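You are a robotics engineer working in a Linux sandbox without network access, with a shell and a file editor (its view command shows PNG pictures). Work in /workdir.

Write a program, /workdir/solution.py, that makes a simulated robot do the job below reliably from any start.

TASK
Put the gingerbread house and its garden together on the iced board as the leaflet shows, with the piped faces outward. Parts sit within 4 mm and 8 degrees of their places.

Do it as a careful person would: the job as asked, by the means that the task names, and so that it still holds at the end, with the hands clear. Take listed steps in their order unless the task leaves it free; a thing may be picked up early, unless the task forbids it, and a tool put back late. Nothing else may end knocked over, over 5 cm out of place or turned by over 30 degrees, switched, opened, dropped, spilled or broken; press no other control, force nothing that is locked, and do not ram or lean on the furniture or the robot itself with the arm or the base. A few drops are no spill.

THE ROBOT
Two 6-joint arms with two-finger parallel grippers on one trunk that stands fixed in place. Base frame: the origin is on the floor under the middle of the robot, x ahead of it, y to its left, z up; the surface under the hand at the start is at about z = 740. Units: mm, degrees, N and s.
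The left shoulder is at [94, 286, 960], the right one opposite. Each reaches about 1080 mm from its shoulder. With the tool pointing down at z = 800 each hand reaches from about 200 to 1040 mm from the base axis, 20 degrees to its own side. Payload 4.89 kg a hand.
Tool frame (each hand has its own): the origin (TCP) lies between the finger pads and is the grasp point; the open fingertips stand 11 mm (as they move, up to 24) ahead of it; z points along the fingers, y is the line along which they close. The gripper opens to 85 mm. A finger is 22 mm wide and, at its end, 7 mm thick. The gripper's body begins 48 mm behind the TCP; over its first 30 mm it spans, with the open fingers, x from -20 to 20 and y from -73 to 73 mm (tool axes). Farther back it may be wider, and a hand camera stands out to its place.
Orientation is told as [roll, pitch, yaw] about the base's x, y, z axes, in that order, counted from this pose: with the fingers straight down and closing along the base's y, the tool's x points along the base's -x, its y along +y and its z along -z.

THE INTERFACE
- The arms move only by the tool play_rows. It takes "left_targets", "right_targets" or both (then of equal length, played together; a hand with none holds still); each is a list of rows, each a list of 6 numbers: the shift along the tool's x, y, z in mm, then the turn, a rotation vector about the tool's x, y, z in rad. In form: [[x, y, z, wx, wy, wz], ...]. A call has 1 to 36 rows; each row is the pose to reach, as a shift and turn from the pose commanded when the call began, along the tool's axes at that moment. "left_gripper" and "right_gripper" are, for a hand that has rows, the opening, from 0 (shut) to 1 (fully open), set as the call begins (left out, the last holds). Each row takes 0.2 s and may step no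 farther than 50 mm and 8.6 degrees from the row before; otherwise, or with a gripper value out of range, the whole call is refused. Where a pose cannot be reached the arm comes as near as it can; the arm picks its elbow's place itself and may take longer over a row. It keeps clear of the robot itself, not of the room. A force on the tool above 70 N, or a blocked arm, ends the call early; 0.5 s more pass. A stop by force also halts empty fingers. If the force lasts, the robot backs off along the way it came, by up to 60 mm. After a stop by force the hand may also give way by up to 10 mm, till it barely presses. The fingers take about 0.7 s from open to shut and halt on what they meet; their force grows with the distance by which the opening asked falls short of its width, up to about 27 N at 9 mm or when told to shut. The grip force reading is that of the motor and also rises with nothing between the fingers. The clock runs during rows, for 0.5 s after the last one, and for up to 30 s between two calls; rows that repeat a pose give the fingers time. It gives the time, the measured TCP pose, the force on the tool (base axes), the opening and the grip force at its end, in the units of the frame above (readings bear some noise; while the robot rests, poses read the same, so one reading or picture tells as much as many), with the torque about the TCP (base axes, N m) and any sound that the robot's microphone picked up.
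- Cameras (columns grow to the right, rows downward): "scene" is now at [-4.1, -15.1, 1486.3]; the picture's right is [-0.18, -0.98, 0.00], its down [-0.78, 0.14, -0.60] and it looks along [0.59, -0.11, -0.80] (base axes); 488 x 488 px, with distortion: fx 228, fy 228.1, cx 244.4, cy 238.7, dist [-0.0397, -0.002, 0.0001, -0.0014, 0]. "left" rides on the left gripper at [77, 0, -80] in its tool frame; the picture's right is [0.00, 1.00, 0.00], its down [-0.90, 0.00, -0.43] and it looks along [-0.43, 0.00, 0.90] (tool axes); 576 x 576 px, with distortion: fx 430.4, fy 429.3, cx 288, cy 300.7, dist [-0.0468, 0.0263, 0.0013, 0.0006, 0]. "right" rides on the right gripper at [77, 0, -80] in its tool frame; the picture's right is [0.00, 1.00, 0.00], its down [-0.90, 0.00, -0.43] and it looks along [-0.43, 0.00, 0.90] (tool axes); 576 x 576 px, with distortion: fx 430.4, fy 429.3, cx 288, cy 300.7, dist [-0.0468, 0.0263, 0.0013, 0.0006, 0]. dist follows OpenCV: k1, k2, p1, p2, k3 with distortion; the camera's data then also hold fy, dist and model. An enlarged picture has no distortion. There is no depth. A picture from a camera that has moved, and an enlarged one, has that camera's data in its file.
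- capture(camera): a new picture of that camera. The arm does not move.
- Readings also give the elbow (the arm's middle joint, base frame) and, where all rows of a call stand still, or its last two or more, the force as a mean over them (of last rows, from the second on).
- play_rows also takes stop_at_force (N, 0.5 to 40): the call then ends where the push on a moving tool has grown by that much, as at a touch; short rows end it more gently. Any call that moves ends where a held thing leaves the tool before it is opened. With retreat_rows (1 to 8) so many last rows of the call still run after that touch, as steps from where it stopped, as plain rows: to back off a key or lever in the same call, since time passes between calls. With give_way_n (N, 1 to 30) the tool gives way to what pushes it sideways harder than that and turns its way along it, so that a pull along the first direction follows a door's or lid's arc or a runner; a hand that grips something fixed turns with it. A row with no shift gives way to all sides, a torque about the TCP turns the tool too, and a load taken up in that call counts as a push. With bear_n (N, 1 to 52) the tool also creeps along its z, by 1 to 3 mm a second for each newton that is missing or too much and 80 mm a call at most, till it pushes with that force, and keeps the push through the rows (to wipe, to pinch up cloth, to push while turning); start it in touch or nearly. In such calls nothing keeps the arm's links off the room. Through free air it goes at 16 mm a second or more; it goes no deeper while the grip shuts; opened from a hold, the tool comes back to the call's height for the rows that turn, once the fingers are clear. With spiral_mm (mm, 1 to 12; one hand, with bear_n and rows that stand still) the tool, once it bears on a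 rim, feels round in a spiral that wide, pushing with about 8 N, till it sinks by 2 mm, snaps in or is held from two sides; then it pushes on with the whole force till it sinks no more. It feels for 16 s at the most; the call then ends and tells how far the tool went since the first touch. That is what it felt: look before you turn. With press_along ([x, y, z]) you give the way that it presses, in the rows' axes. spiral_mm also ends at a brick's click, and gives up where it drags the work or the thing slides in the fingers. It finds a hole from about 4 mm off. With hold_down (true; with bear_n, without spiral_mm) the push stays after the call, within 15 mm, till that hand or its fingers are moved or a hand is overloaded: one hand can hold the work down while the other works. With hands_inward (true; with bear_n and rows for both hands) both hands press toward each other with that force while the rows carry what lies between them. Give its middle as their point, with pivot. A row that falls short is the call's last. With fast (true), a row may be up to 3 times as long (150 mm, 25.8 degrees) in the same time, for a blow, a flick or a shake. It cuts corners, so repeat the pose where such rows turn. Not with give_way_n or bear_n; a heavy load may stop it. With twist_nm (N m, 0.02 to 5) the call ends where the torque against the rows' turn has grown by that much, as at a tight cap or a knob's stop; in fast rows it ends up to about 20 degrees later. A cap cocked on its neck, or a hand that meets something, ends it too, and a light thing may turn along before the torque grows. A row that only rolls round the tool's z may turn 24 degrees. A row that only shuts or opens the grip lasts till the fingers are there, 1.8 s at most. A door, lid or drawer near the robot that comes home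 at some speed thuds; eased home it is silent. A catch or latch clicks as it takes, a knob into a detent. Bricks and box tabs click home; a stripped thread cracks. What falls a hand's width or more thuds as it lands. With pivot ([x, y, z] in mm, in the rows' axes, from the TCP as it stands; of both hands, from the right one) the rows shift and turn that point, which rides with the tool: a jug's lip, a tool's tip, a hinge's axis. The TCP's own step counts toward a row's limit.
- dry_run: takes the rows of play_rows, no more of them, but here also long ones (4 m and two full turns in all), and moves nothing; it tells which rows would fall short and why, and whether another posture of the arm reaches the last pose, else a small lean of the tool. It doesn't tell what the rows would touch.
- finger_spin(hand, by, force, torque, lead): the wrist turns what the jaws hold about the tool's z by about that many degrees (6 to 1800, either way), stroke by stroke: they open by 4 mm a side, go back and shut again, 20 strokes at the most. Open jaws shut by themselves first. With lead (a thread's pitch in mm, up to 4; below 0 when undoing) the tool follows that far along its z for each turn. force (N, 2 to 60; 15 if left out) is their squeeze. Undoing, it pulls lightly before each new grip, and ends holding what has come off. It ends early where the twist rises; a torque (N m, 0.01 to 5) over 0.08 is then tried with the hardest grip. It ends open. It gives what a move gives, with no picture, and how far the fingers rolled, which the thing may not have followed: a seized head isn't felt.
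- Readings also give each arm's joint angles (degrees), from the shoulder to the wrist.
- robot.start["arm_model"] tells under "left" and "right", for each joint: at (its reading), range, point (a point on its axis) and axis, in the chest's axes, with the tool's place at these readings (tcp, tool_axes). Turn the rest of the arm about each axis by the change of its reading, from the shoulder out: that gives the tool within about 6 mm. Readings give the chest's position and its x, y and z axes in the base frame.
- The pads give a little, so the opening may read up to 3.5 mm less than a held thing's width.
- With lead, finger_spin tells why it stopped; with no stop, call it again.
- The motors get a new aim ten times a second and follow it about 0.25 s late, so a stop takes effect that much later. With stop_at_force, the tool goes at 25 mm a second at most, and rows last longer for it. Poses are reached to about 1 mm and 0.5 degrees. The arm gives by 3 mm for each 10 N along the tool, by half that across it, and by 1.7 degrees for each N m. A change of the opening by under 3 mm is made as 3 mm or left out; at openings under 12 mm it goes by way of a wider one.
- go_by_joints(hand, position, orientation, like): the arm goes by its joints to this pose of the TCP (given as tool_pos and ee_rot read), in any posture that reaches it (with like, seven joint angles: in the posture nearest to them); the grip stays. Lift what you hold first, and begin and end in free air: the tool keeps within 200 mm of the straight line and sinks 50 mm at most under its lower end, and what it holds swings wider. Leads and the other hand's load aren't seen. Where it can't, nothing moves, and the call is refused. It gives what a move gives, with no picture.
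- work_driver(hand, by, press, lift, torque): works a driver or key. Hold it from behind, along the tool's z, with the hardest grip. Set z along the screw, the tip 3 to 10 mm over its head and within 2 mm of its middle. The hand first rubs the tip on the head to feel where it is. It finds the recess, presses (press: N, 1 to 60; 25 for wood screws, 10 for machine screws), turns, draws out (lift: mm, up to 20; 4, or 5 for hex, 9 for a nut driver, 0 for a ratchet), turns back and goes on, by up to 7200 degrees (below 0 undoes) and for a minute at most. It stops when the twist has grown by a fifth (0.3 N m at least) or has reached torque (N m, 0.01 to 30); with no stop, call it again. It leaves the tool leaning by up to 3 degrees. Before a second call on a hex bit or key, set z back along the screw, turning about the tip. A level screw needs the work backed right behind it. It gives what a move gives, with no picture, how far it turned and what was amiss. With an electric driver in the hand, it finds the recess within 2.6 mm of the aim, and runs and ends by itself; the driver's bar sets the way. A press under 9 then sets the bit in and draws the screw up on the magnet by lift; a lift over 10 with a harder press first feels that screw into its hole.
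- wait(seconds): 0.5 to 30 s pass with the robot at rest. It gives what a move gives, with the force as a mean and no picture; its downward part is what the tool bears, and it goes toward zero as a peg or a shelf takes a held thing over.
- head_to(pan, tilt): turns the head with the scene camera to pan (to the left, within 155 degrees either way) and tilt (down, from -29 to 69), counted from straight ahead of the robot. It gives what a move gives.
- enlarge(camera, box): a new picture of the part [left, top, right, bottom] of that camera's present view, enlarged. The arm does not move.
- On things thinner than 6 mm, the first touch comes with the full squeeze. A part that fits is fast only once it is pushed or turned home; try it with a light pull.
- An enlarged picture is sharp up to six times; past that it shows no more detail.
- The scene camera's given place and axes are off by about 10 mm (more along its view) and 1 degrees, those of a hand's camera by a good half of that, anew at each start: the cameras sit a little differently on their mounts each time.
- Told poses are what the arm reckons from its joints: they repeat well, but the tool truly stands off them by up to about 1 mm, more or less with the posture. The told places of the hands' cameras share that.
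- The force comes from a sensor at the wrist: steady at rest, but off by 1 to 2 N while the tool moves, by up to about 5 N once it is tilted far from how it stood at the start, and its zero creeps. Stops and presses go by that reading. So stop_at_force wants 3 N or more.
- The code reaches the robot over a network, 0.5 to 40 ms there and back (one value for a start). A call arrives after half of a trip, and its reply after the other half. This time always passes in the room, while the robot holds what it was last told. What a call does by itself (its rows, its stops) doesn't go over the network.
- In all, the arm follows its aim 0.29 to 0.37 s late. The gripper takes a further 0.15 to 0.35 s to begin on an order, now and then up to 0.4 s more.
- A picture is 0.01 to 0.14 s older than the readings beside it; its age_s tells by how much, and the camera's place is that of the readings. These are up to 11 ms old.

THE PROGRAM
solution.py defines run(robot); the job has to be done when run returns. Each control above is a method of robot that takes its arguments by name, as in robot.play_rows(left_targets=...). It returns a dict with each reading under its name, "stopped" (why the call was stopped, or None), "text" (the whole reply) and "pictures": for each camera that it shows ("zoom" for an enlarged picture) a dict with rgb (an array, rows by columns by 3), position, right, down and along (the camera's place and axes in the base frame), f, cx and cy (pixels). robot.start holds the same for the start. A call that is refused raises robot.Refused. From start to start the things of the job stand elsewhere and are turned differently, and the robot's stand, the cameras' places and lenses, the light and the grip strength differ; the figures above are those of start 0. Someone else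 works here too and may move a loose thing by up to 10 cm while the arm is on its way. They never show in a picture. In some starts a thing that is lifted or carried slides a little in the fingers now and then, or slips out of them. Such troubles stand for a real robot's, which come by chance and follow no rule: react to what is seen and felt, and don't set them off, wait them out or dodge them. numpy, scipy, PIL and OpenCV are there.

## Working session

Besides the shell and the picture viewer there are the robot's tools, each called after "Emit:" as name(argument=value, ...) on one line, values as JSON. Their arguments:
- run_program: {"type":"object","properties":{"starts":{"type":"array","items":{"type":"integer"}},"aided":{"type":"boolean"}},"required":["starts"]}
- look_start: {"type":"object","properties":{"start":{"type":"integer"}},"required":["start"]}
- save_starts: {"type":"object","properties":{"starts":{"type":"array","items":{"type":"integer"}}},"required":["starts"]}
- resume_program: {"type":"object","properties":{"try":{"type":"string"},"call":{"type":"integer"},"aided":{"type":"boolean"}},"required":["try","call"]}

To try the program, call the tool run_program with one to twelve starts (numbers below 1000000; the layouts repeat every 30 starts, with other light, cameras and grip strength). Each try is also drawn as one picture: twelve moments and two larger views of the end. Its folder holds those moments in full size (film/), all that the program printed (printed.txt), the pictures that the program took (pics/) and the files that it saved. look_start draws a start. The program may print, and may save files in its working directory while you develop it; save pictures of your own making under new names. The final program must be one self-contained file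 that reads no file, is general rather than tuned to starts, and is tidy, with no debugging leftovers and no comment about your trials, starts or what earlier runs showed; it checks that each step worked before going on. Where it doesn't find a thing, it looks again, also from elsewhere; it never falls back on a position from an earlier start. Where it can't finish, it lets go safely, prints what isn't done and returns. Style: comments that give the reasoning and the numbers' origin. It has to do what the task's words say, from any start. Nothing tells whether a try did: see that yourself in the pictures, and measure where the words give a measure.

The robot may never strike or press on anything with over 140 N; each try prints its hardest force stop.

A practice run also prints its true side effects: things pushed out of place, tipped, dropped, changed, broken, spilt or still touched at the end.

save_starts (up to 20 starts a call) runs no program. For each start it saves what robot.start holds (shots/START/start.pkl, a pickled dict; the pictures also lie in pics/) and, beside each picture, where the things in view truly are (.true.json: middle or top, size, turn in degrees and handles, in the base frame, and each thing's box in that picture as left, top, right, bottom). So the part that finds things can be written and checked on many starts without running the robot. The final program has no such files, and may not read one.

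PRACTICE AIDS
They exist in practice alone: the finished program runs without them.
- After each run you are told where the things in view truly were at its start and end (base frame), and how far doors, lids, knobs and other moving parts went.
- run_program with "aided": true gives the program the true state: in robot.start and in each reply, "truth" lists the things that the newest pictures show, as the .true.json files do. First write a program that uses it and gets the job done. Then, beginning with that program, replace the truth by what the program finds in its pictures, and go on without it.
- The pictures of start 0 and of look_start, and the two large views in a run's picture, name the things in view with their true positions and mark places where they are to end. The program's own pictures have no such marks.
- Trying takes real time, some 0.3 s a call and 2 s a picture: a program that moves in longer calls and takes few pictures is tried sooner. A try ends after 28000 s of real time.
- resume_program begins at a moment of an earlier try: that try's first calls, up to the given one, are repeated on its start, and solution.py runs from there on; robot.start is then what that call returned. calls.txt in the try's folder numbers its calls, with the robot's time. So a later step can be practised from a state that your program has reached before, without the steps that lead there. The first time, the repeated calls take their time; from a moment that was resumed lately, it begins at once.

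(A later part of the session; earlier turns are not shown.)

```bash
cd /workdir; for s in 0 1; do grep -A3 "take.*fence" runs/019_start$s/log.txt | cut -c1-200; tail -3 runs/019_start$s/calls.txt | cut -c1-300; done; for s in 2 3; do grep -A40 "plan.*red" runs/019_start$s/log.txt | cut -c1-200; done
```

```text
take call 364 fence ('left', 'last', 'tilt 8/8')
   fit 43 [129, 130, 131] garden rack [ 0.9 -0.8  0.1  0.   0.  -0.1] 0.96; fence [ 0.  -0.1 -0.  -1.5  0.  -0.3] 0.90;
MISHAP call 375 the left hand holds nothing of the expected width
, in run
373 548.9 s play_rows
374 549.9 s play_rows
375 552.0 s play_rows
take call 344 fence ('right', 'last', 'tilt 8/8')
   fit 42 [126, 127, 128] garden rack [ 0.8 -0.3  0.2  0.   0.   0. ] 0.97; fence [ 0.   0.2 -0.2 -0.6  0.   0.4] 0.87;
MISHAP call 356 the right hand holds nothing of the expected width
 in run
354 512.9 s play_rows
355 514.0 s play_rows
356 516.3 s play_rows
plan call 436 red lollipop
take call 436 red lollipop ('left', 'spare', 'tilt 20/22')
   fit 52 [156, 157, 158] garden rack [-1.7  1.4 -0.   0.   0.   0.1] 0.92; red lollipop [-0.4  0.1  1.1 -0.1  0.7  0. ] 0.82;
   width 22.0 force 3.9
put call 451 red lollipop ('left', 'spare', 'tilt 20/22')
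   fit 53 [159, 160, 161] red lollipop [-0.8 -0.7  0.6  4.1 -4.6  0. ] 0.54;
   fit 54 [162, 163, 164] red lollipop [-0.3 -0.  -0.2 -4.3  5.7 -0. ] 0.74;
   fit 55 [165, 166, 167] red lollipop [-0.   0.   0.1 -0.1 -0.2  0. ] 0.97;
   fit 56 [168, 169, 170] garden rack [ 1.1 -1.  -0.1  0.   0.  -0.2] 0.90; red lollipop [-1.   0.2 -0.  -0.2  0.4  0. ] 0.94;
take call 476 red lollipop ('right', 'last', 'tilt 22/58')
   fit 57 [171, 172, 173] garden rack [ 1.2 -0.6 -0.2  0.   0.   0.2] 0.98; red lollipop [-0.5 -0.3 -1.6 -0.4 -0.7 -0. ] 0.90;
   width 22.0 force 2.9
put call 489 red lollipop ('right', 'last', 'tilt 22/58')
   fit 58 [174, 175, 176] red lollipop [ 0.7 -0.8  0.1 -2.1  3.3 -0. ] 0.46; board [ 0.9 -0.1  0.5  0.   0.   0.1] 0.68;
   fit 59 [177, 178, 179] red lollipop [-0.  -0.  -0.  -0.1 -0.2  0. ] 0.51; board [-0.2 -0.1  0.5  0.   0.  -0. ] 0.69;
   fit 60 [180, 181, 182] red lollipop [0.  0.1 0.1 1.5 0.1 0. ] 0.58; board [-0.1  0.2  0.4  0.   0.  -0. ] 0.71;
   fit 61 [183, 184, 185] board [-0.2  0.5  0.3  0.   0.   0. ] 0.66; house rack [ 2.2 -1.5  0.5  0.   0.  -0. ] 0.93; red lollipop [ -2.2   5.1  -0.7 -13.5   1.9  -0. ] 0.55;
   => off [  3.27   3.52  -0.03  -9.69   8.61 -59.77]
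plan call 514 yellow lollipop
take call 514 yellow lollipop ('right', 'last', 'tilt 22/61')
   fit 62 [186, 187, 188] board [ 0.3 -1.2  0.2  0.   0.  -0. ] 0.46; garden rack [-0.6  1.  -0.4  0.   0.  -0.1] 0.92; yellow lollipop [-0.3  0.5 -1.2 -0.1  1.2  0. ] 0.79;
   width 21.5 force 4.5
put call 527 yellow lollipop ('right', 'last', 'tilt 22/61')
   fit 63 [189, 190, 191] yellow lollipop [-0.2 -0.5 -1.1 -0.1  8.4  0. ] 0.47; board [-0.3  1.2  0.5  0.   0.  -0.2] 0.70;
   fit 64 [192, 193, 194] yellow lollipop [-0.7 -0.4  0.7  1.3  4.4 -0. ] 0.53; board [0.7 0.3 0.3 0.  0.  0. ] 0.70;
   fit 65 [195, 196, 197] yellow lollipop [-0.5  0.2 -0.7 -0.9  3.7 -0. ] 0.49; board [-0.1 -0.1  0.3  0.   0.  -0. ] 0.64;
   fit 66 [198, 199, 200] board [-0.  -0.   0.2  0.   0.   0. ] 0.70; yellow lollipop [ 0.1  4.7  0.3 -5.5  6.1  0. ] 0.24;
   => off [   3.28   -1.99   -0.37    8.26   12.61 -134.31]
real 1144s
plan call 403 red lollipop
take call 403 red lollipop ('left', 'spare', 'tilt 23/58')
   fit 48 [144, 145, 146] garden rack [-1.9 -0.2 -0.1  0.   0.   0.1] 0.96; red lollipop [-0.5 -0.7 -1.9  0.3  2.6 -0. ] 0.93;
   width 22.1 force 5.0
put call 417 red lollipop ('left', 'spare', 'tilt 23/58')
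   fit 49 [147, 148, 149] red lollipop [ 1.5  0.5  0.  -0.5 -1.2 -0. ] 0.82; garden rack [ 1.7  0.5 -0.8  0.   0.  -0.2] 0.88;
   fit 50 [150, 151, 152] red lollipop [ 0.3 -0.1 -0.1 -0.2  0.1 -0. ] 0.80; garden rack [ 0.1 -0.  -0.7  0.   0.  -0. ] 0.85;
   fit 51 [153, 154, 155] red lollipop [ 0.5 -0.1  0.   0.   1.8  0. ] 0.76; garden rack [ 0.2 -0.2 -0.5  0.   0.   0. ] 0.85;
   fit 52 [156, 157, 158] garden rack [-0.4  0.6 -0.5  0.   0.  -0. ] 0.86; red lollipop [-1.6 -0.8 -0.3  0.7 -1.3 -0. ] 0.70;
take call 441 red lollipop ('right', 'last', 'tilt 12/12')
   fit 53 [159, 160, 161] garden rack [-0.  -1.5 -0.3  0.   0.   0.1] 0.93; red lollipop [ 1.6 -0.   0.4  0.1  0.2  0. ] 0.87;
   width 22.1 force 4.0
put call 455 red lollipop ('right', 'last', 'tilt 12/12')
   fit 54 [162, 163, 164] red lollipop [ 1.5  0.3 -0.6 -7.5  3.2 -0. ] 0.57; board [-0.7 -0.3 -0.   0.   0.   0.1] 0.79;
   fit 55 [165, 166, 167] red lollipop [-0.1 -0.1  0.2 -6.4 -1.8 -0. ] 0.58; board [-0.1  0.2  0.   0.   0.  -0. ] 0.81;
   fit 56 [168, 169, 170] red lollipop [-0.3  0.  -0.4 -3.2 -6.1 -0. ] 0.87; board [-0.  -0.1  0.   0.   0.  -0. ] 0.82;
   fit 57 [171, 172, 173] board [-0.1 -0.1 -0.3  0.   0.  -0. ] 0.82; red lollipop [ 0.2  0.  -0.2  1.1 -1.6  0. ] 0.04;
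   => off [   0.19    0.36   -0.81   -8.19   -3.4  -104.76]
plan call 480 yellow lollipop
take call 480 yellow lollipop ('left', 'last', 'tilt 29/54')
   fit 58 [174, 175, 176] garden rack [ 0.4 -0.2  0.1  0.   0.  -0.1] 0.91; yellow lollipop [ 0.8 -1.2 -0.5  0.1  1.4 -0. ] 1.00;
   width 21.8 force 7.0
put call 493 yellow lollipop ('left', 'last', 'tilt 29/54')
   fit 59 [177, 178, 179] yellow lollipop [ 2.1  0.7  0.7  0.6  2.5 -0. ] 0.47; board [ 0.6  0.5 -1.2  0.   0.   0.1] 0.66;
   fit 60 [180, 181, 182] yellow lollipop [ 0.3 -0.4 -0.3  0.6 -3.3  0. ] 0.42; board [ 0.3 -0.1 -1.   0.   0.  -0.1] 0.64;
   fit 61 [183, 184, 185] yellow lollipop [-0.1 -0.2  0.3  0.3  3.8  0. ] 0.55; board [-0.2 -0.  -0.8  0.   0.   0.1] 0.71;
   fit 62 [186, 187, 188] board [ 0.1 -0.  -1.1  0.   0.  -0.1] 0.63; yellow lollipop [ 0.6 -0.2  0.2  0.  -0.7 -0. ] 0.67;
   => off [ 0.61 -0.46 -0.16 -0.18  3.09 14.76]
real 1051s
```

```bash
cd /workdir; ls; wc -l src/*.py; ls runs
```

```text
boardfit.py
build.py
cal0.pkl
cal0.py
cal1.pkl
cal1.py
cal2.py
cal3.pkl
cal3.py
cal3_14_12.pkl
cal3_15_14.pkl
cal3_16_12.pkl
cal3_16_15.pkl
cal4.py
cal5.py
dev.py
diag.py
exp1.py
exp1b.py
exp2.py
exp3.py
exp4.py
exp5.py
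geofit.py
hooks.py
leaf.py
lib0.py
log.txt
mont.py
o1.txt
pics
planall.py
rect.py
runs
shots
solution.py
src
start0
t.py
tab.py
tw.py
v1.py
vf.py
  159 src/a_geom.py
  182 src/b_model.py
  179 src/c_vision.py
  149 src/d_arm.py
  270 src/e_plan.py
  141 src/f_find.py
   79 src/g_robot.py
  138 src/h_cell.py
  117 src/i_job.py
 1414 total
002_start1
004_start10
005_start10
006_start10
007_start0
008_start0
009_start0
010_start0
011_start23
012_start23
013_start53
014_start10
014_start2
015_start19
015_start22
015_start24
015_start26
015_start27
015_start28
015_start6
015_start9
016_start0
017_start0
018_start0
019_start0
019_start1
019_start2
019_start3
```

```bash
cd /workdir; cat src/a_geom.py src/b_model.py
```

```text
import collections
import functools
import heapq
import itertools

import cv2
import numpy as np
from scipy.spatial import ConvexHull
from scipy.spatial.transform import Rotation

# ------------------------------------------------------------------ geometry
# Lengths are in mm and angles in degrees. A pose is a 4 x 4 matrix.

X, Y, Z = np.eye(3)


def unit(v):
    v = np.asarray(v, float)
    return v / np.maximum(np.linalg.norm(v, axis=-1, keepdims=True), 1e-9)


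def cross(a, b):
    """As numpy's, which is slow on small arrays."""
    return a[..., [1, 2, 0]] * b[..., [2, 0, 1]] - a[..., [2, 0, 1]] * b[..., [1, 2, 0]]


def frame(axes=np.eye(3), at=(0, 0, 0)):
    pose = np.eye(4)
    pose[:3, :3], pose[:3, 3] = axes, at
    return pose


def shift(*v):
    return frame(at=np.ravel(v))


def turn(axis, angle):
    return frame(Rotation.from_rotvec(np.radians(angle) * np.asarray(axis, float)).as_matrix())


def inv(pose):
    return frame(pose[:3, :3].T, -pose[:3, :3].T @ pose[:3, 3])


def apply(pose, points):
    return np.asarray(points, float) @ pose[:3, :3].T + pose[:3, 3]


def from_step(v):
    """The pose of a shift (mm) and a rotation vector (rad)."""
    return frame(Rotation.from_rotvec(v[3:]).as_matrix(), v[:3])


def to_step(pose):
    return np.r_[pose[:3, 3], Rotation.from_matrix(pose[:3, :3]).as_rotvec()]


def gap(a, b):
    """Distance and angle between two poses."""
    step = to_step(inv(a) @ b)
    return np.linalg.norm(step[:3]), np.degrees(np.linalg.norm(step[3:]))


def heading(angle):
    return np.multiply.outer(np.cos(np.radians(angle)), X) + np.multiply.outer(np.sin(np.radians(angle)), Y)


def bearing(v):
    return np.degrees(np.arctan2(v[1], v[0]))


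class Solid:
    """A convex piece of one material: its face planes, and samples along its edges."""

    def __init__(self, corners, material, spacing=4.0, fitted=True):
        self.corners, self.material = np.array(corners, float), material
        hull = ConvexHull(self.corners)
        self.planes = hull.equations[np.unique(hull.equations.round(5), axis=0, return_index=True)[1]]
        samples = []  # point, direction, and the normals of the two faces that meet there
        for i, face in enumerate(hull.simplices):
            for k, j in enumerate(hull.neighbors[i]):
                first, second = hull.equations[[i, j], :3]
                if fitted and i < j and first @ second < 0.9999:
                    a, b = self.corners[np.delete(face, k)]
                    n = max(1, round(np.linalg.norm(b - a) / spacing))
                    samples += [[a + (b - a) * (m + 0.5) / n, unit(b - a), first, second] for m in range(n)]
        self.edges = np.array(samples).reshape(-1, 4, 3)


def block(xs, ys, zs, material, **options):
    return Solid(list(itertools.product(xs, ys, zs)), material, **options)


def slab(outline, material, **options):
    """A piece of a biscuit: a convex outline in x and z, 7 mm thick along y."""
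    return Solid([(x, y, z) for x, z in outline for y in (-3.5, 3.5)], material, **options)


def rod(a, b, radius, material, sides=16, **options):
    a, b = np.array(a, float), np.array(b, float)
    u = unit(np.cross(b - a, [0.36, 0.48, 0.8]))
    v = unit(np.cross(b - a, u))
    angles = np.arange(sides) * 2 * np.pi / sides
    ring = radius * (np.outer(np.cos(angles), u) + np.outer(np.sin(angles), v))
    return Solid(np.r_[a + ring, b + ring], material, **options)


class Body:
    """A rigid thing. It rides on its carrier, if it has one; in a hand, its pose is in that tool's frame.

    Marks are thin solids that only lend their outlines to the fit and hide nothing.
    """

    def __init__(self, name, solids, marks=(), pose=None, hand=None):
        self.name, self.solids, self.marks = name, solids, marks
        self.set(pose, hand=hand)
        most = max(len(s.planes) for s in solids)
        self.planes = np.array([np.resize(s.planes, (most, 4)) for s in solids], np.float32)
        self.materials = np.array([s.material for s in solids], "U8")
        drawn = [*solids, *marks]
        self.edges = np.concatenate([s.edges for s in drawn])
        self.edge_materials = np.repeat([s.material for s in drawn], [len(s.edges) for s in drawn])
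        self.corners = np.concatenate([s.corners for s in solids])
        self.middle = (self.corners.min(0) + self.corners.max(0)) / 2
        self.half = self.corners.max(0) - self.middle
        self.radius = np.linalg.norm(self.corners - self.middle, axis=1).max()

    @property
    def pose(self):
        if self.carrier is None:
            return self.local
        return None if self.carrier.local is None else self.carrier.local @ self.local

    def set(self, pose, carrier=None, hand=None, pivot=(0, 0, 0)):
        """`pivot` is the point of the body about which it may have turned."""
        self.pivot = shift(pivot)
        self.local, self.carrier, self.hand = inv(carrier.pose) @ pose if carrier else pose, carrier, hand

    def distance(self, points):
        """How far points in the body's frame lie outside it; somewhat too little beside a sharp edge."""
        least = np.full(len(points), np.inf)
        for solid in self.solids:
            least = np.minimum(least, (solid.planes[:, :3] @ points.T + solid.planes[:, 3:]).max(0))
        return least

    def cast(self, origin, rays):
        """For unit rays in the body's frame: the distance to the first solid hit, and its material."""
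        distance, material = np.full(len(rays), np.inf), np.full(len(rays), "", "U8")
        near = np.linalg.norm(np.cross(self.middle - origin, rays), axis=1) < self.radius
        if near.any():
            normals = self.planes[..., :3]
            height = (normals @ origin + self.planes[..., 3]).astype(np.float32)
            rate = np.tensordot(rays[near].astype(np.float32), normals, (1, 2))
            t = -height / np.where(np.abs(rate) < 1e-7, 1e-7, rate)
            enter = np.where(rate <= -1e-7, t, 0).max(2)
            leave = np.where(rate > -1e-7, t, np.inf).min(2)
            enter = np.where((0 < enter) & (enter < leave), enter, np.inf)
            distance[near], material[near] = enter.min(1), self.materials[enter.argmin(1)]
        return distance, material


# -------------------------------------------------------------------- models
# Sizes were measured on enlarged pictures of the kit. Every thing has z up and its front (the piped face,
# the garden, the leaflet's print) toward -y; the origin is in the middle of its underside.

TABLE = 740.0
FLOOR = 16.0          # the top of the icing sheet over the table
RACK_FLOOR = 10.0
HOUSE = 30.0          # y of the house's middle on the board
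GABLE_SLOT = 40.0     # the walls' slots lie this far either side of their middle
APEX = 124.8          # the gables' height; they slope at 45 degrees down to their hooks
ROOF = 94.0           # a roof's length down the slope
HOOK = 95.3           # from a gable's apex down the slope to the hook that stops the roof
BALL = 11.5           # a lollipop's radius
STICK = 48.5          # from the middle of the ball to the tip of the stick
LYING = turn(Y, -80)  # a lollipop that rests on its ball and its tip, with the stick along x


def mirrored(outline):
    return [outline, [(-x, z) for x, z in outline]]


def rectangle(left, right, bottom, top):
    return [(left, bottom), (right, bottom), (right, top), (left, top)]


def wall_solids():
    pieces = [rectangle(-60, 60, 0, 34.5), [(-35.7, 34.5), (35.7, 34.5), (35.7, 66), (33.4, 70), (-33.4, 70), (-35.7, 66)],
              *mirrored([(44.3, 34.5), (60, 34.5), (60, 70), (46.6, 70), (44.3, 66)])]
    return [slab(piece, "biscuit", spacing=2.5) for piece in pieces]


def gable_solids():
    pieces = [[(-33.4, 0), (33.4, 0), (35.7, 4), (35.7, 35.8), (-35.7, 35.8), (-35.7, 4)],
              *mirrored([(46.6, 0), (58, 0), (58, 35.8), (44.3, 35.8), (44.3, 4)]),
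              [(-58, 35.8), (58, 35.8), (73.4, 51.4), (0, APEX), (-73.4, 51.4)],
              *mirrored([(67.4, 57.4), (73.4, 51.4), (79, 57.1), (73, 63.1)])]
    return [slab(piece, "biscuit", spacing=2.5) for piece in pieces]


def roof_solids():
    return [slab(rectangle(-65, 65, 0, ROOF), "biscuit", spacing=2.5)]


def tree_solids(height):
    tier = (height - 14) / 3
    pieces = [rectangle(-9.8, 9.8, 0, 14)]
    for i, (lower, upper) in enumerate(((23, 10.4), (17.8, 6.7), (12.7, 0.05))):
        z = 14 + i * tier
        pieces.append([(-lower, z), (lower, z), (upper, z + tier), (-upper, z + tier)])
    return [slab(piece, "green", spacing=2) for piece in pieces]


def fence_solids():
    pickets = [[(x - 7, 0), (x + 7, 0), (x + 7, 30), (x, 36), (x - 7, 30)] for x in (-21, -7, 7, 21)]
    return [slab(picket, "biscuit", spacing=2) for picket in pickets]


def candy_solids():
    """The candy stick; its origin is in its middle."""
    return [rod((-60, 0, 0), (60, 0, 0), 5, "sugar", spacing=2)]


def lollipop_solids(colour):
    """A lollipop; its origin is in the middle of the ball, and the stick points along -z."""
    k = np.arange(150) + 0.5
    height, angle = 1 - 2 * k / len(k), k * np.pi * (3 - 5 ** 0.5)
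    ball = np.c_[np.sqrt(1 - height ** 2) * np.cos(angle), np.sqrt(1 - height ** 2) * np.sin(angle), height]
    return [Solid(ball * (BALL + 0.1), colour), rod((0, 0, -STICK), (0, 0, 1 - BALL), 3, "sugar", spacing=1.5)]


def piped(a, b, width):
    """A round-topped ridge of icing on the board. Shadows blur its foot and ends, so only its top is fitted."""
    a, b = np.array([*a, 0.0]), np.array([*b, 0.0])
    across, radius = np.cross(Z, unit(b - a)), width / 2
    profile = [(-radius, FLOOR), (radius, FLOOR)]
    profile += [(radius * np.cos(t), 26.1 - radius + radius * np.sin(t)) for t in np.linspace(0, np.pi, 9)]
    ridge = Solid([end + across * x + Z * z for end in (a, b) for x, z in profile], "icing", spacing=2.5)
    ridge.edges = ridge.edges[(np.abs(ridge.edges[:, 1] @ unit(b - a)) > 0.99) & (ridge.edges[:, 0, 2] > FLOOR + 1)]
    return ridge


def ring(x, y, z, radius, sides=24):
    return heading(np.arange(sides) * 360 / sides) * radius + (x, y, z)


def disc(x, y, z, radius, material):
    return Solid(np.r_[ring(x, y, z - 0.02, radius), ring(x, y, z, radius)], material)


def make_board():
    solids = [block((-130, 130), (-105, 105), (0, FLOOR), "silver", fitted=False)]
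    marks = [block((-128.3, 128.3), (-103.3, 103.3), (FLOOR - 0.02, FLOOR), "sheet")]
    for x, y, half in ((-98, -50, 13.1), (98, -50, 13.1), (0, -82, 31.1)):  # sockets of the trees and the fence
        for side in (-1, 1):
            solids.append(piped((x - half + 4, y + side * 6.65), (x + half - 4, y + side * 6.65), 5))
            solids.append(piped((x + side * half, y - 6.5), (x + side * half, y + 6.5), 5))
    for side, other in itertools.product((-1, 1), repeat=2):  # the walls' grooves, and the beads at their ends
        x, y = side * GABLE_SLOT, HOUSE + other * 65.2
        solids.append(piped((x + other * 7.15, HOUSE - 25), (x + other * 7.15, HOUSE + 25), 5.7))
        solids.append(Solid(np.r_[ring(x, y, FLOOR, 4, 12), ring(x, y, 21.5, 4, 12), ring(x, y, 24.1, 1.5, 12)],
                            "bead", fitted=False))
    for x in (-53, 53):  # the lollipops' sockets; a chamfer 1.8 mm wide leads into each hole
        solids.append(rod((x, -80, FLOOR), (x, -80, 28.2), 10, "socket", fitted=False))
        marks += [disc(x, -80, 30, 10, "rim"), disc(x, -80, 28.3, 3.4, "hole")]
    return Body("board", solids, marks)


class Rack(Body):
    """A wooden base with a pair of rails along x for each slot."""

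    def __init__(self, name, half_x, half_y, half_rail, slots, solids=(), marks=()):
        rails = [block((-half_rail, half_rail), (y + side * 4.6, y + side * 10.6), (RACK_FLOOR, 22), "wood",
                       fitted=False) for y in slots for side in (-1, 1)]
        super().__init__(name, [block((-half_x, half_x), (-half_y, half_y), (0, RACK_FLOOR), "wood"), *rails, *solids],
                         marks)
        self.slots = slots


def make_house_rack():
    return Rack("house rack", 75, 115, 65, (-90, -30, 30, 90))


def make_garden_rack():
    solids, marks = [], []
    for side in (-1, 1):  # two holders for lollipops, and the candy stick's cradle
        solids.append(rod((side * 40, -60, RACK_FLOOR), (side * 40, -60, 23), 9, "wood", fitted=False))
        marks += [disc(side * 40, -60, 24, 9, "rim"), disc(side * 40, -60, 23.2, 3.45, "hole")]
        solids.append(block((side * 31, side * 39), (-125, -105), (RACK_FLOOR, 25), "wood", fitted=False))
    return Rack("garden rack", 100, 140, 75, (0, 60, 120), solids, marks)


def make_leaflet():
    profile = [(-96, 0), (-93, 0), (54, 262), (55.5, 264.5), (57.5, 264.5), (58.5, 262)]
    panel = Solid([(x, y, z) for x in (-210, 210) for y, z in profile], "paper", 8)
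    props = [Solid([(x + d, y, z) for d in (-1, 1) for y, z in ((-90, 2), (70, 2), (30, 212))], "paper", fitted=False)
             for x in (-126, 126)]
    # Its larger pictures, by their places across and up the panel, are easier to see than its edges.
    pictures = [rectangle(56.5, 143.5, 7.5, 78.5), rectangle(32, 98, 127, 161),
                [(-88.5, 86.5), (-70.5, 62), (-77.5, 47.5), (-97.5, 31), (-121, 40), (-126, 55)]]
    pictures += [[(u - 19, v), (u + 3, v + 21), (u + 19, v), (u, v - 20)]
                 for u, v in ((-149, 131), (-45, 138), (158, 138), (54, 227), (157, 227))]
    marks = [Solid([(u, 0.497 * v - 96 - d, 0.868 * v) for u, v in picture for d in (0, 0.02)], "ink", 6)
             for picture in pictures]
    return Body("leaflet", [panel, block((-210, 210), (-96, 96), (0, 1.5), "paper", spacing=8), *props], marks)


class Part(Body):
    """A piece of the kit: where its rack holds it at first, and where the leaflet puts it on the board."""

    def __init__(self, name, kind, solids, rack=None, racked=None, place=None):
        super().__init__(name, solids, pose=racked)
        self.kind, self.carrier, self.place = kind, rack, place


def make_parts(house_rack, garden_rack):
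    """The parts in the order of the leaflet's steps 2 to 8. Left and right are as seen from the garden."""
    def slot(x, y):
        return shift(x, y, RACK_FLOOR)

    def stand(x, y, angle=0):
        return shift(x, y, FLOOR) @ turn(Z, angle)

    def slope(side):
        return shift(0, HOUSE, FLOOR + APEX) @ turn(Z, 90 * side) @ turn(X, -45) @ shift(0, -3.5, -HOOK)

    ridge = shift(0, HOUSE, FLOOR + APEX + (5 + ROOF - HOOK) * 2 ** 0.5) @ turn(Z, 90)  # in the V between the roofs' edges
    return [
        Part("right wall", "wall", wall_solids(), house_rack, slot(0, -90), stand(40, HOUSE, 90)),
        Part("left wall", "wall", wall_solids(), house_rack, slot(0, -30), stand(-40, HOUSE, -90)),
        Part("door gable", "gable", gable_solids(), house_rack, slot(0, 30), stand(0, HOUSE - GABLE_SLOT)),
        Part("window gable", "gable", gable_solids(), house_rack, slot(0, 90), stand(0, HOUSE + GABLE_SLOT, 180)),
        Part("right roof", "roof", roof_solids(), garden_rack, slot(0, 60), slope(1)),
        Part("left roof", "roof", roof_solids(), garden_rack, slot(0, 120), slope(-1)),
        Part("candy stick", "candy", candy_solids(), garden_rack, shift(0, -115, 25), ridge),
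        Part("tall tree", "tree", tree_solids(88), garden_rack, slot(-70, 0), stand(-98, -50)),
        Part("short tree", "tree", tree_solids(60), garden_rack, slot(70, 0), stand(98, -50)),
        Part("fence", "fence", fence_solids(), garden_rack, slot(0, 0), stand(0, -82)),
        Part("red lollipop", "lollipop", lollipop_solids("red"), place=shift(-53, -80, FLOOR + STICK)),
        Part("yellow lollipop", "lollipop", lollipop_solids("yellow"), place=shift(53, -80, FLOOR + STICK)),
    ]
```

```bash
cd /workdir; cat src/c_vision.py
```

```text
# -------------------------------------------------------------------- vision
# Things are found by laying their models' outlines on the edges in the pictures.


def ratio(a, b):
    return (a - b) / (a + b + 12.0)  # the 12 keeps grain in dark places from counting as colour


# For each material: a picture feature that is higher on it than beside it, and the least step that counts.
CUES = {
    "biscuit": (lambda c: ratio(c[..., 0], c[..., 1]), 0.07),
    "green": (lambda c: ratio(c[..., 1], c[..., 0]), 0.07),
    "wood": (lambda c: ratio(c[..., 0], c[..., 2]), 0.08),
    "red": (lambda c: ratio(c[..., 0], c[..., 1]), 0.12),
    "yellow": (lambda c: ratio(c[..., 1], c[..., 2]), 0.08),
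    "sugar": (lambda c: np.log(c[..., 2] + 12), 0.08),
    "sheet": (lambda c: np.log(c.mean(-1) + 12), 0.04),
    "icing": (lambda c: np.log(c.mean(-1) + 12), 0.04),
    "ink": (lambda c: -np.log(c[..., 2] + 12), 0.15),
    "hole": (lambda c: -np.log(c.mean(-1) + 12), 0.1),
}
# How far (mm) a material's edges may seem to lie from their places: the sheet's silver rim may show dark or bright.
ROUGHNESS = {"sheet": 4.0, "wood": 1.0, "icing": 0.7, "rim": 0.7}


class Shot:
    """One picture, freed of distortion, with the places of its camera, the tools and the grippers."""

    def __init__(self, camera, picture):
        self.camera, self.tools, self.grippers = camera, {}, []
        axes = np.array([picture["right"], picture["down"], picture["along"]], float).T
        self.told = frame(Rotation.from_matrix(axes).as_matrix(), picture["position"])
        self.f, self.centre = picture["f"], np.array([picture["cx"], picture["cy"]], float)
        rgb = np.ascontiguousarray(picture["rgb"])
        if "dist" in picture:
            lens = np.array([[self.f, 0, picture["cx"]], [0, picture["fy"], picture["cy"]], [0, 0, 1]])
            pinhole = lens.copy()
            pinhole[1, 1] = self.f
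            rgb = cv2.undistort(rgb, lens, np.asarray(picture["dist"], float), None, pinhole)
        self.rgb = cv2.GaussianBlur(rgb.astype(np.float32), (0, 0), 0.7)
        self.size = np.array(rgb.shape[1::-1])

    def pixels(self, points):
        """Pixels of points given in the camera's frame."""
        return points[..., :2] / np.maximum(points[..., 2:], 1.0) * self.f + self.centre

    def rays(self, pixels):
        flat = (np.asarray(pixels, float) - self.centre) / self.f
        return unit(np.concatenate([flat, np.ones_like(flat[..., :1])], -1))

    def shows(self, pixels, margin=0):
        return np.all((pixels >= margin) & (pixels <= self.size - 1 - margin), -1)

    def colours(self, pixels):
        """Colours at an array (rows, columns, 2) of pixels."""
        at = pixels.astype(np.float32)
        return cv2.remap(self.rgb, at[..., 0], at[..., 1], cv2.INTER_CUBIC, borderMode=cv2.BORDER_REPLICATE).clip(0)


class Sight:
    """What the cameras can tell about the bodies, given each camera's error on its mount."""

    def __init__(self, bodies):
        self.mounts = {camera: np.eye(4) for camera in ("scene", "left", "right")}
        # How far the mounts may be off, as the robot's notes tell it, until they have been measured.
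        self.doubts = {"left": (6, 6, 8, 0.6, 0.6, 0.6), "right": (6, 6, 8, 0.6, 0.6, 0.6), "scene": (9, 9, 12, 1, 1, 1)}
        self.bodies = bodies

    def eye(self, shot):
        return shot.told @ self.mounts[shot.camera]

    def seen_from(self, shot, body):
        """The body's pose in the camera's frame."""
        return inv(self.eye(shot)) @ (shot.tools[body.hand] @ body.pose if body.hand else body.pose)

    def cast(self, shot, rays, without=()):
        distance, material = np.full(len(rays), np.inf), np.full(len(rays), "", "U8")
        for body in self.bodies + shot.grippers:
            if body.pose is not None and body not in without:
                back = inv(self.seen_from(shot, body))
                d, m = body.cast(back[:3, 3], rays @ back[:3, :3].T)
                material, distance = np.where(d < distance, m, material), np.minimum(d, distance)
        return distance, material

    def outline(self, shot, body):
        """The visible samples of a body's outline: points on the body, outward picture normals, materials."""
        pose = self.seen_from(shot, body)
        points = apply(pose, body.edges[:, 0])
        along, first, second = np.moveaxis(body.edges[:, 1:] @ pose[:3, :3].T, 1, 0)
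        sight = unit(points)
        keep = (np.sum(first * sight, 1) * np.sum(second * sight, 1) < 0) & (points[:, 2] > 20)
        keep &= (np.abs(np.sum(along * sight, 1)) < 0.97) & shot.shows(shot.pixels(points), 6)
        points, along, sight, material = points[keep], along[keep], sight[keep], body.edge_materials[keep]
        across = np.cross(along, sight)
        across *= np.sign(np.sum(across * (first + second)[keep], 1))[:, None]
        normals, pixels = unit(across[:, :2]), shot.pixels(points)
        depth = np.linalg.norm(points, axis=1)
        probes = np.concatenate([pixels + normals * offset for offset in (-2, 0, 3)])
        distance, hit = (a.reshape(3, -1) for a in self.cast(shot, shot.rays(probes)))
        # The edge must not be hidden, nor lie against more of its own material (a joint between two pieces).
        clear = (distance[1] > depth - 1.5) & ((distance[0] > depth - 12) | (hit[0] == material))
        clear &= (distance[2] > depth - 6) & (hit[2] != material)
        return body.edges[keep, 0][clear], normals[clear], material[clear]

    def match(self, shot, body, outline, reach):
        """For an outline's samples: the pixel of the matching edge within `reach` pixels, and whether there is one."""
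        points, normals, material = outline
        pixels = shot.pixels(apply(self.seen_from(shot, body), points))
        if not len(points):
            return pixels, np.zeros(0, bool)
        offsets = np.arange(-reach - 3, reach + 3.1, 0.5)
        line = pixels[:, None] + normals[:, None] * offsets[:, None]
        beside = normals[:, None, ::-1] * (1, -1)
        profile = np.mean([shot.colours(line + beside * k) for k in (-1, 0, 1)], 0)
        slope = np.linalg.norm(profile[:, 7:-5] - profile[:, 5:-7], axis=2)
        score = np.where(slope > 4, slope, 0)
        for name, (feature, least) in CUES.items():
            rows = material == name
            if rows.any():
                value = feature(profile[rows])
                step = (value[:, :-12] + value[:, 2:-10] - value[:, 10:-2] - value[:, 12:]) / 2
                score[rows] = np.where(step > least, np.sqrt(score[rows]) * np.minimum(step, 4 * least), 0)
        offsets = offsets[6:-6]
        peak = np.zeros_like(score, bool)
        peak[:, 1:-1] = (slope[:, 1:-1] >= slope[:, :-2]) & (slope[:, 1:-1] > slope[:, 2:])
        score = score * peak * np.exp(-0.5 * (offsets / reach) ** 2) * shot.shows(line[:, 6:-6], 3)
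        best = score.argmax(1).clip(1, len(offsets) - 2)
        before, top, after = (slope[np.arange(len(best)), best + k] for k in (-1, 0, 1))
        fine = offsets[best] + 0.25 * (before - after) / np.minimum(before - 2 * top + after, -1e-6)
        found = score.max(1) > 0
        return pixels + normals * np.where(found, fine, 0)[:, None], found

    def fit(self, shots, bodies, free, reaches=(10, 6, 3, 2)):
        """Move bodies and camera mounts until the bodies' outlines lie on the edges in the shots.

        `free` maps a body or a camera's name to the spread expected along and about its own three axes (0 holds
        it). A body takes along what it carries. Returns, per body, the share of its outline that was matched.
        """
        pairs = list(itertools.product(shots, bodies))
        keys = list(free)
        spread = np.array([np.r_[free[k][:3], np.radians(free[k][3:])] for k in keys]).ravel()
        prior = [self.mounts[k] if isinstance(k, str) else k.local @ k.pivot for k in keys]
        state, outlines, hits = np.zeros(len(spread)), None, {}
        for reach in reaches:
            if outlines is None or reach > 2:
                outlines = [self.outline(shot, body) for shot, body in pairs]
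            matches = [self.match(*pair, outline, reach) for pair, outline in zip(pairs, outlines)]
            for _ in range(4):
                normal, pull = np.eye(len(state)), -state / np.maximum(spread, 1e-12)
                hits = {body: [] for body in bodies}
                for (shot, body), (points, normals, material), (targets, found) in zip(pairs, outlines, matches):
                    if not len(points):
                        continue
                    seen = apply(self.seen_from(shot, body), points)
                    miss = np.sum((targets - shot.pixels(seen)) * normals, 1)
                    scale = shot.f / seen[:, 2]  # pixels to the mm
                    rough = sum(mm * (material == name) for name, mm in ROUGHNESS.items()) * scale
                    hits[body] += list((found & (np.abs(miss) < np.maximum(1.5, 0.6 * scale)))[rough < 8])
                    slope = np.c_[normals, -np.sum(normals * seen[:, :2], 1) / seen[:, 2]] * scale[:, None]
                    rows = np.zeros((len(points), len(state)))
                    for key in {body, body.carrier, shot.camera} & set(keys):
                        back = np.eye(4) if key == shot.camera else inv(self.seen_from(shot, key) @ key.pivot)
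                        own = slope @ back[:3, :3].T * (-1 if key == shot.camera else 1)
                        rows[:, 6 * keys.index(key):][:, :6] = np.c_[own, cross(apply(back, seen), own)]
                    rows *= spread
                    # Neighbouring samples err alike, so each counts as if it were off by 2 pixels.
                    weight = found / (1 + (miss / max(0.7, reach / 4)) ** 2) / (2.0 ** 2 + rough ** 2)
                    normal += rows.T @ (rows * weight[:, None])
                    pull += rows.T @ (weight * miss)
                state += spread * np.linalg.solve(normal, pull)
                for i, key in enumerate(keys):
                    moved = prior[i] @ from_step(state[6 * i:6 * i + 6])
                    if isinstance(key, str):
                        self.mounts[key] = moved
                    else:
                        key.local = moved @ inv(key.pivot)
        return {body: np.sum(hit) / max(len(hit), 12) for body, hit in hits.items()}
```

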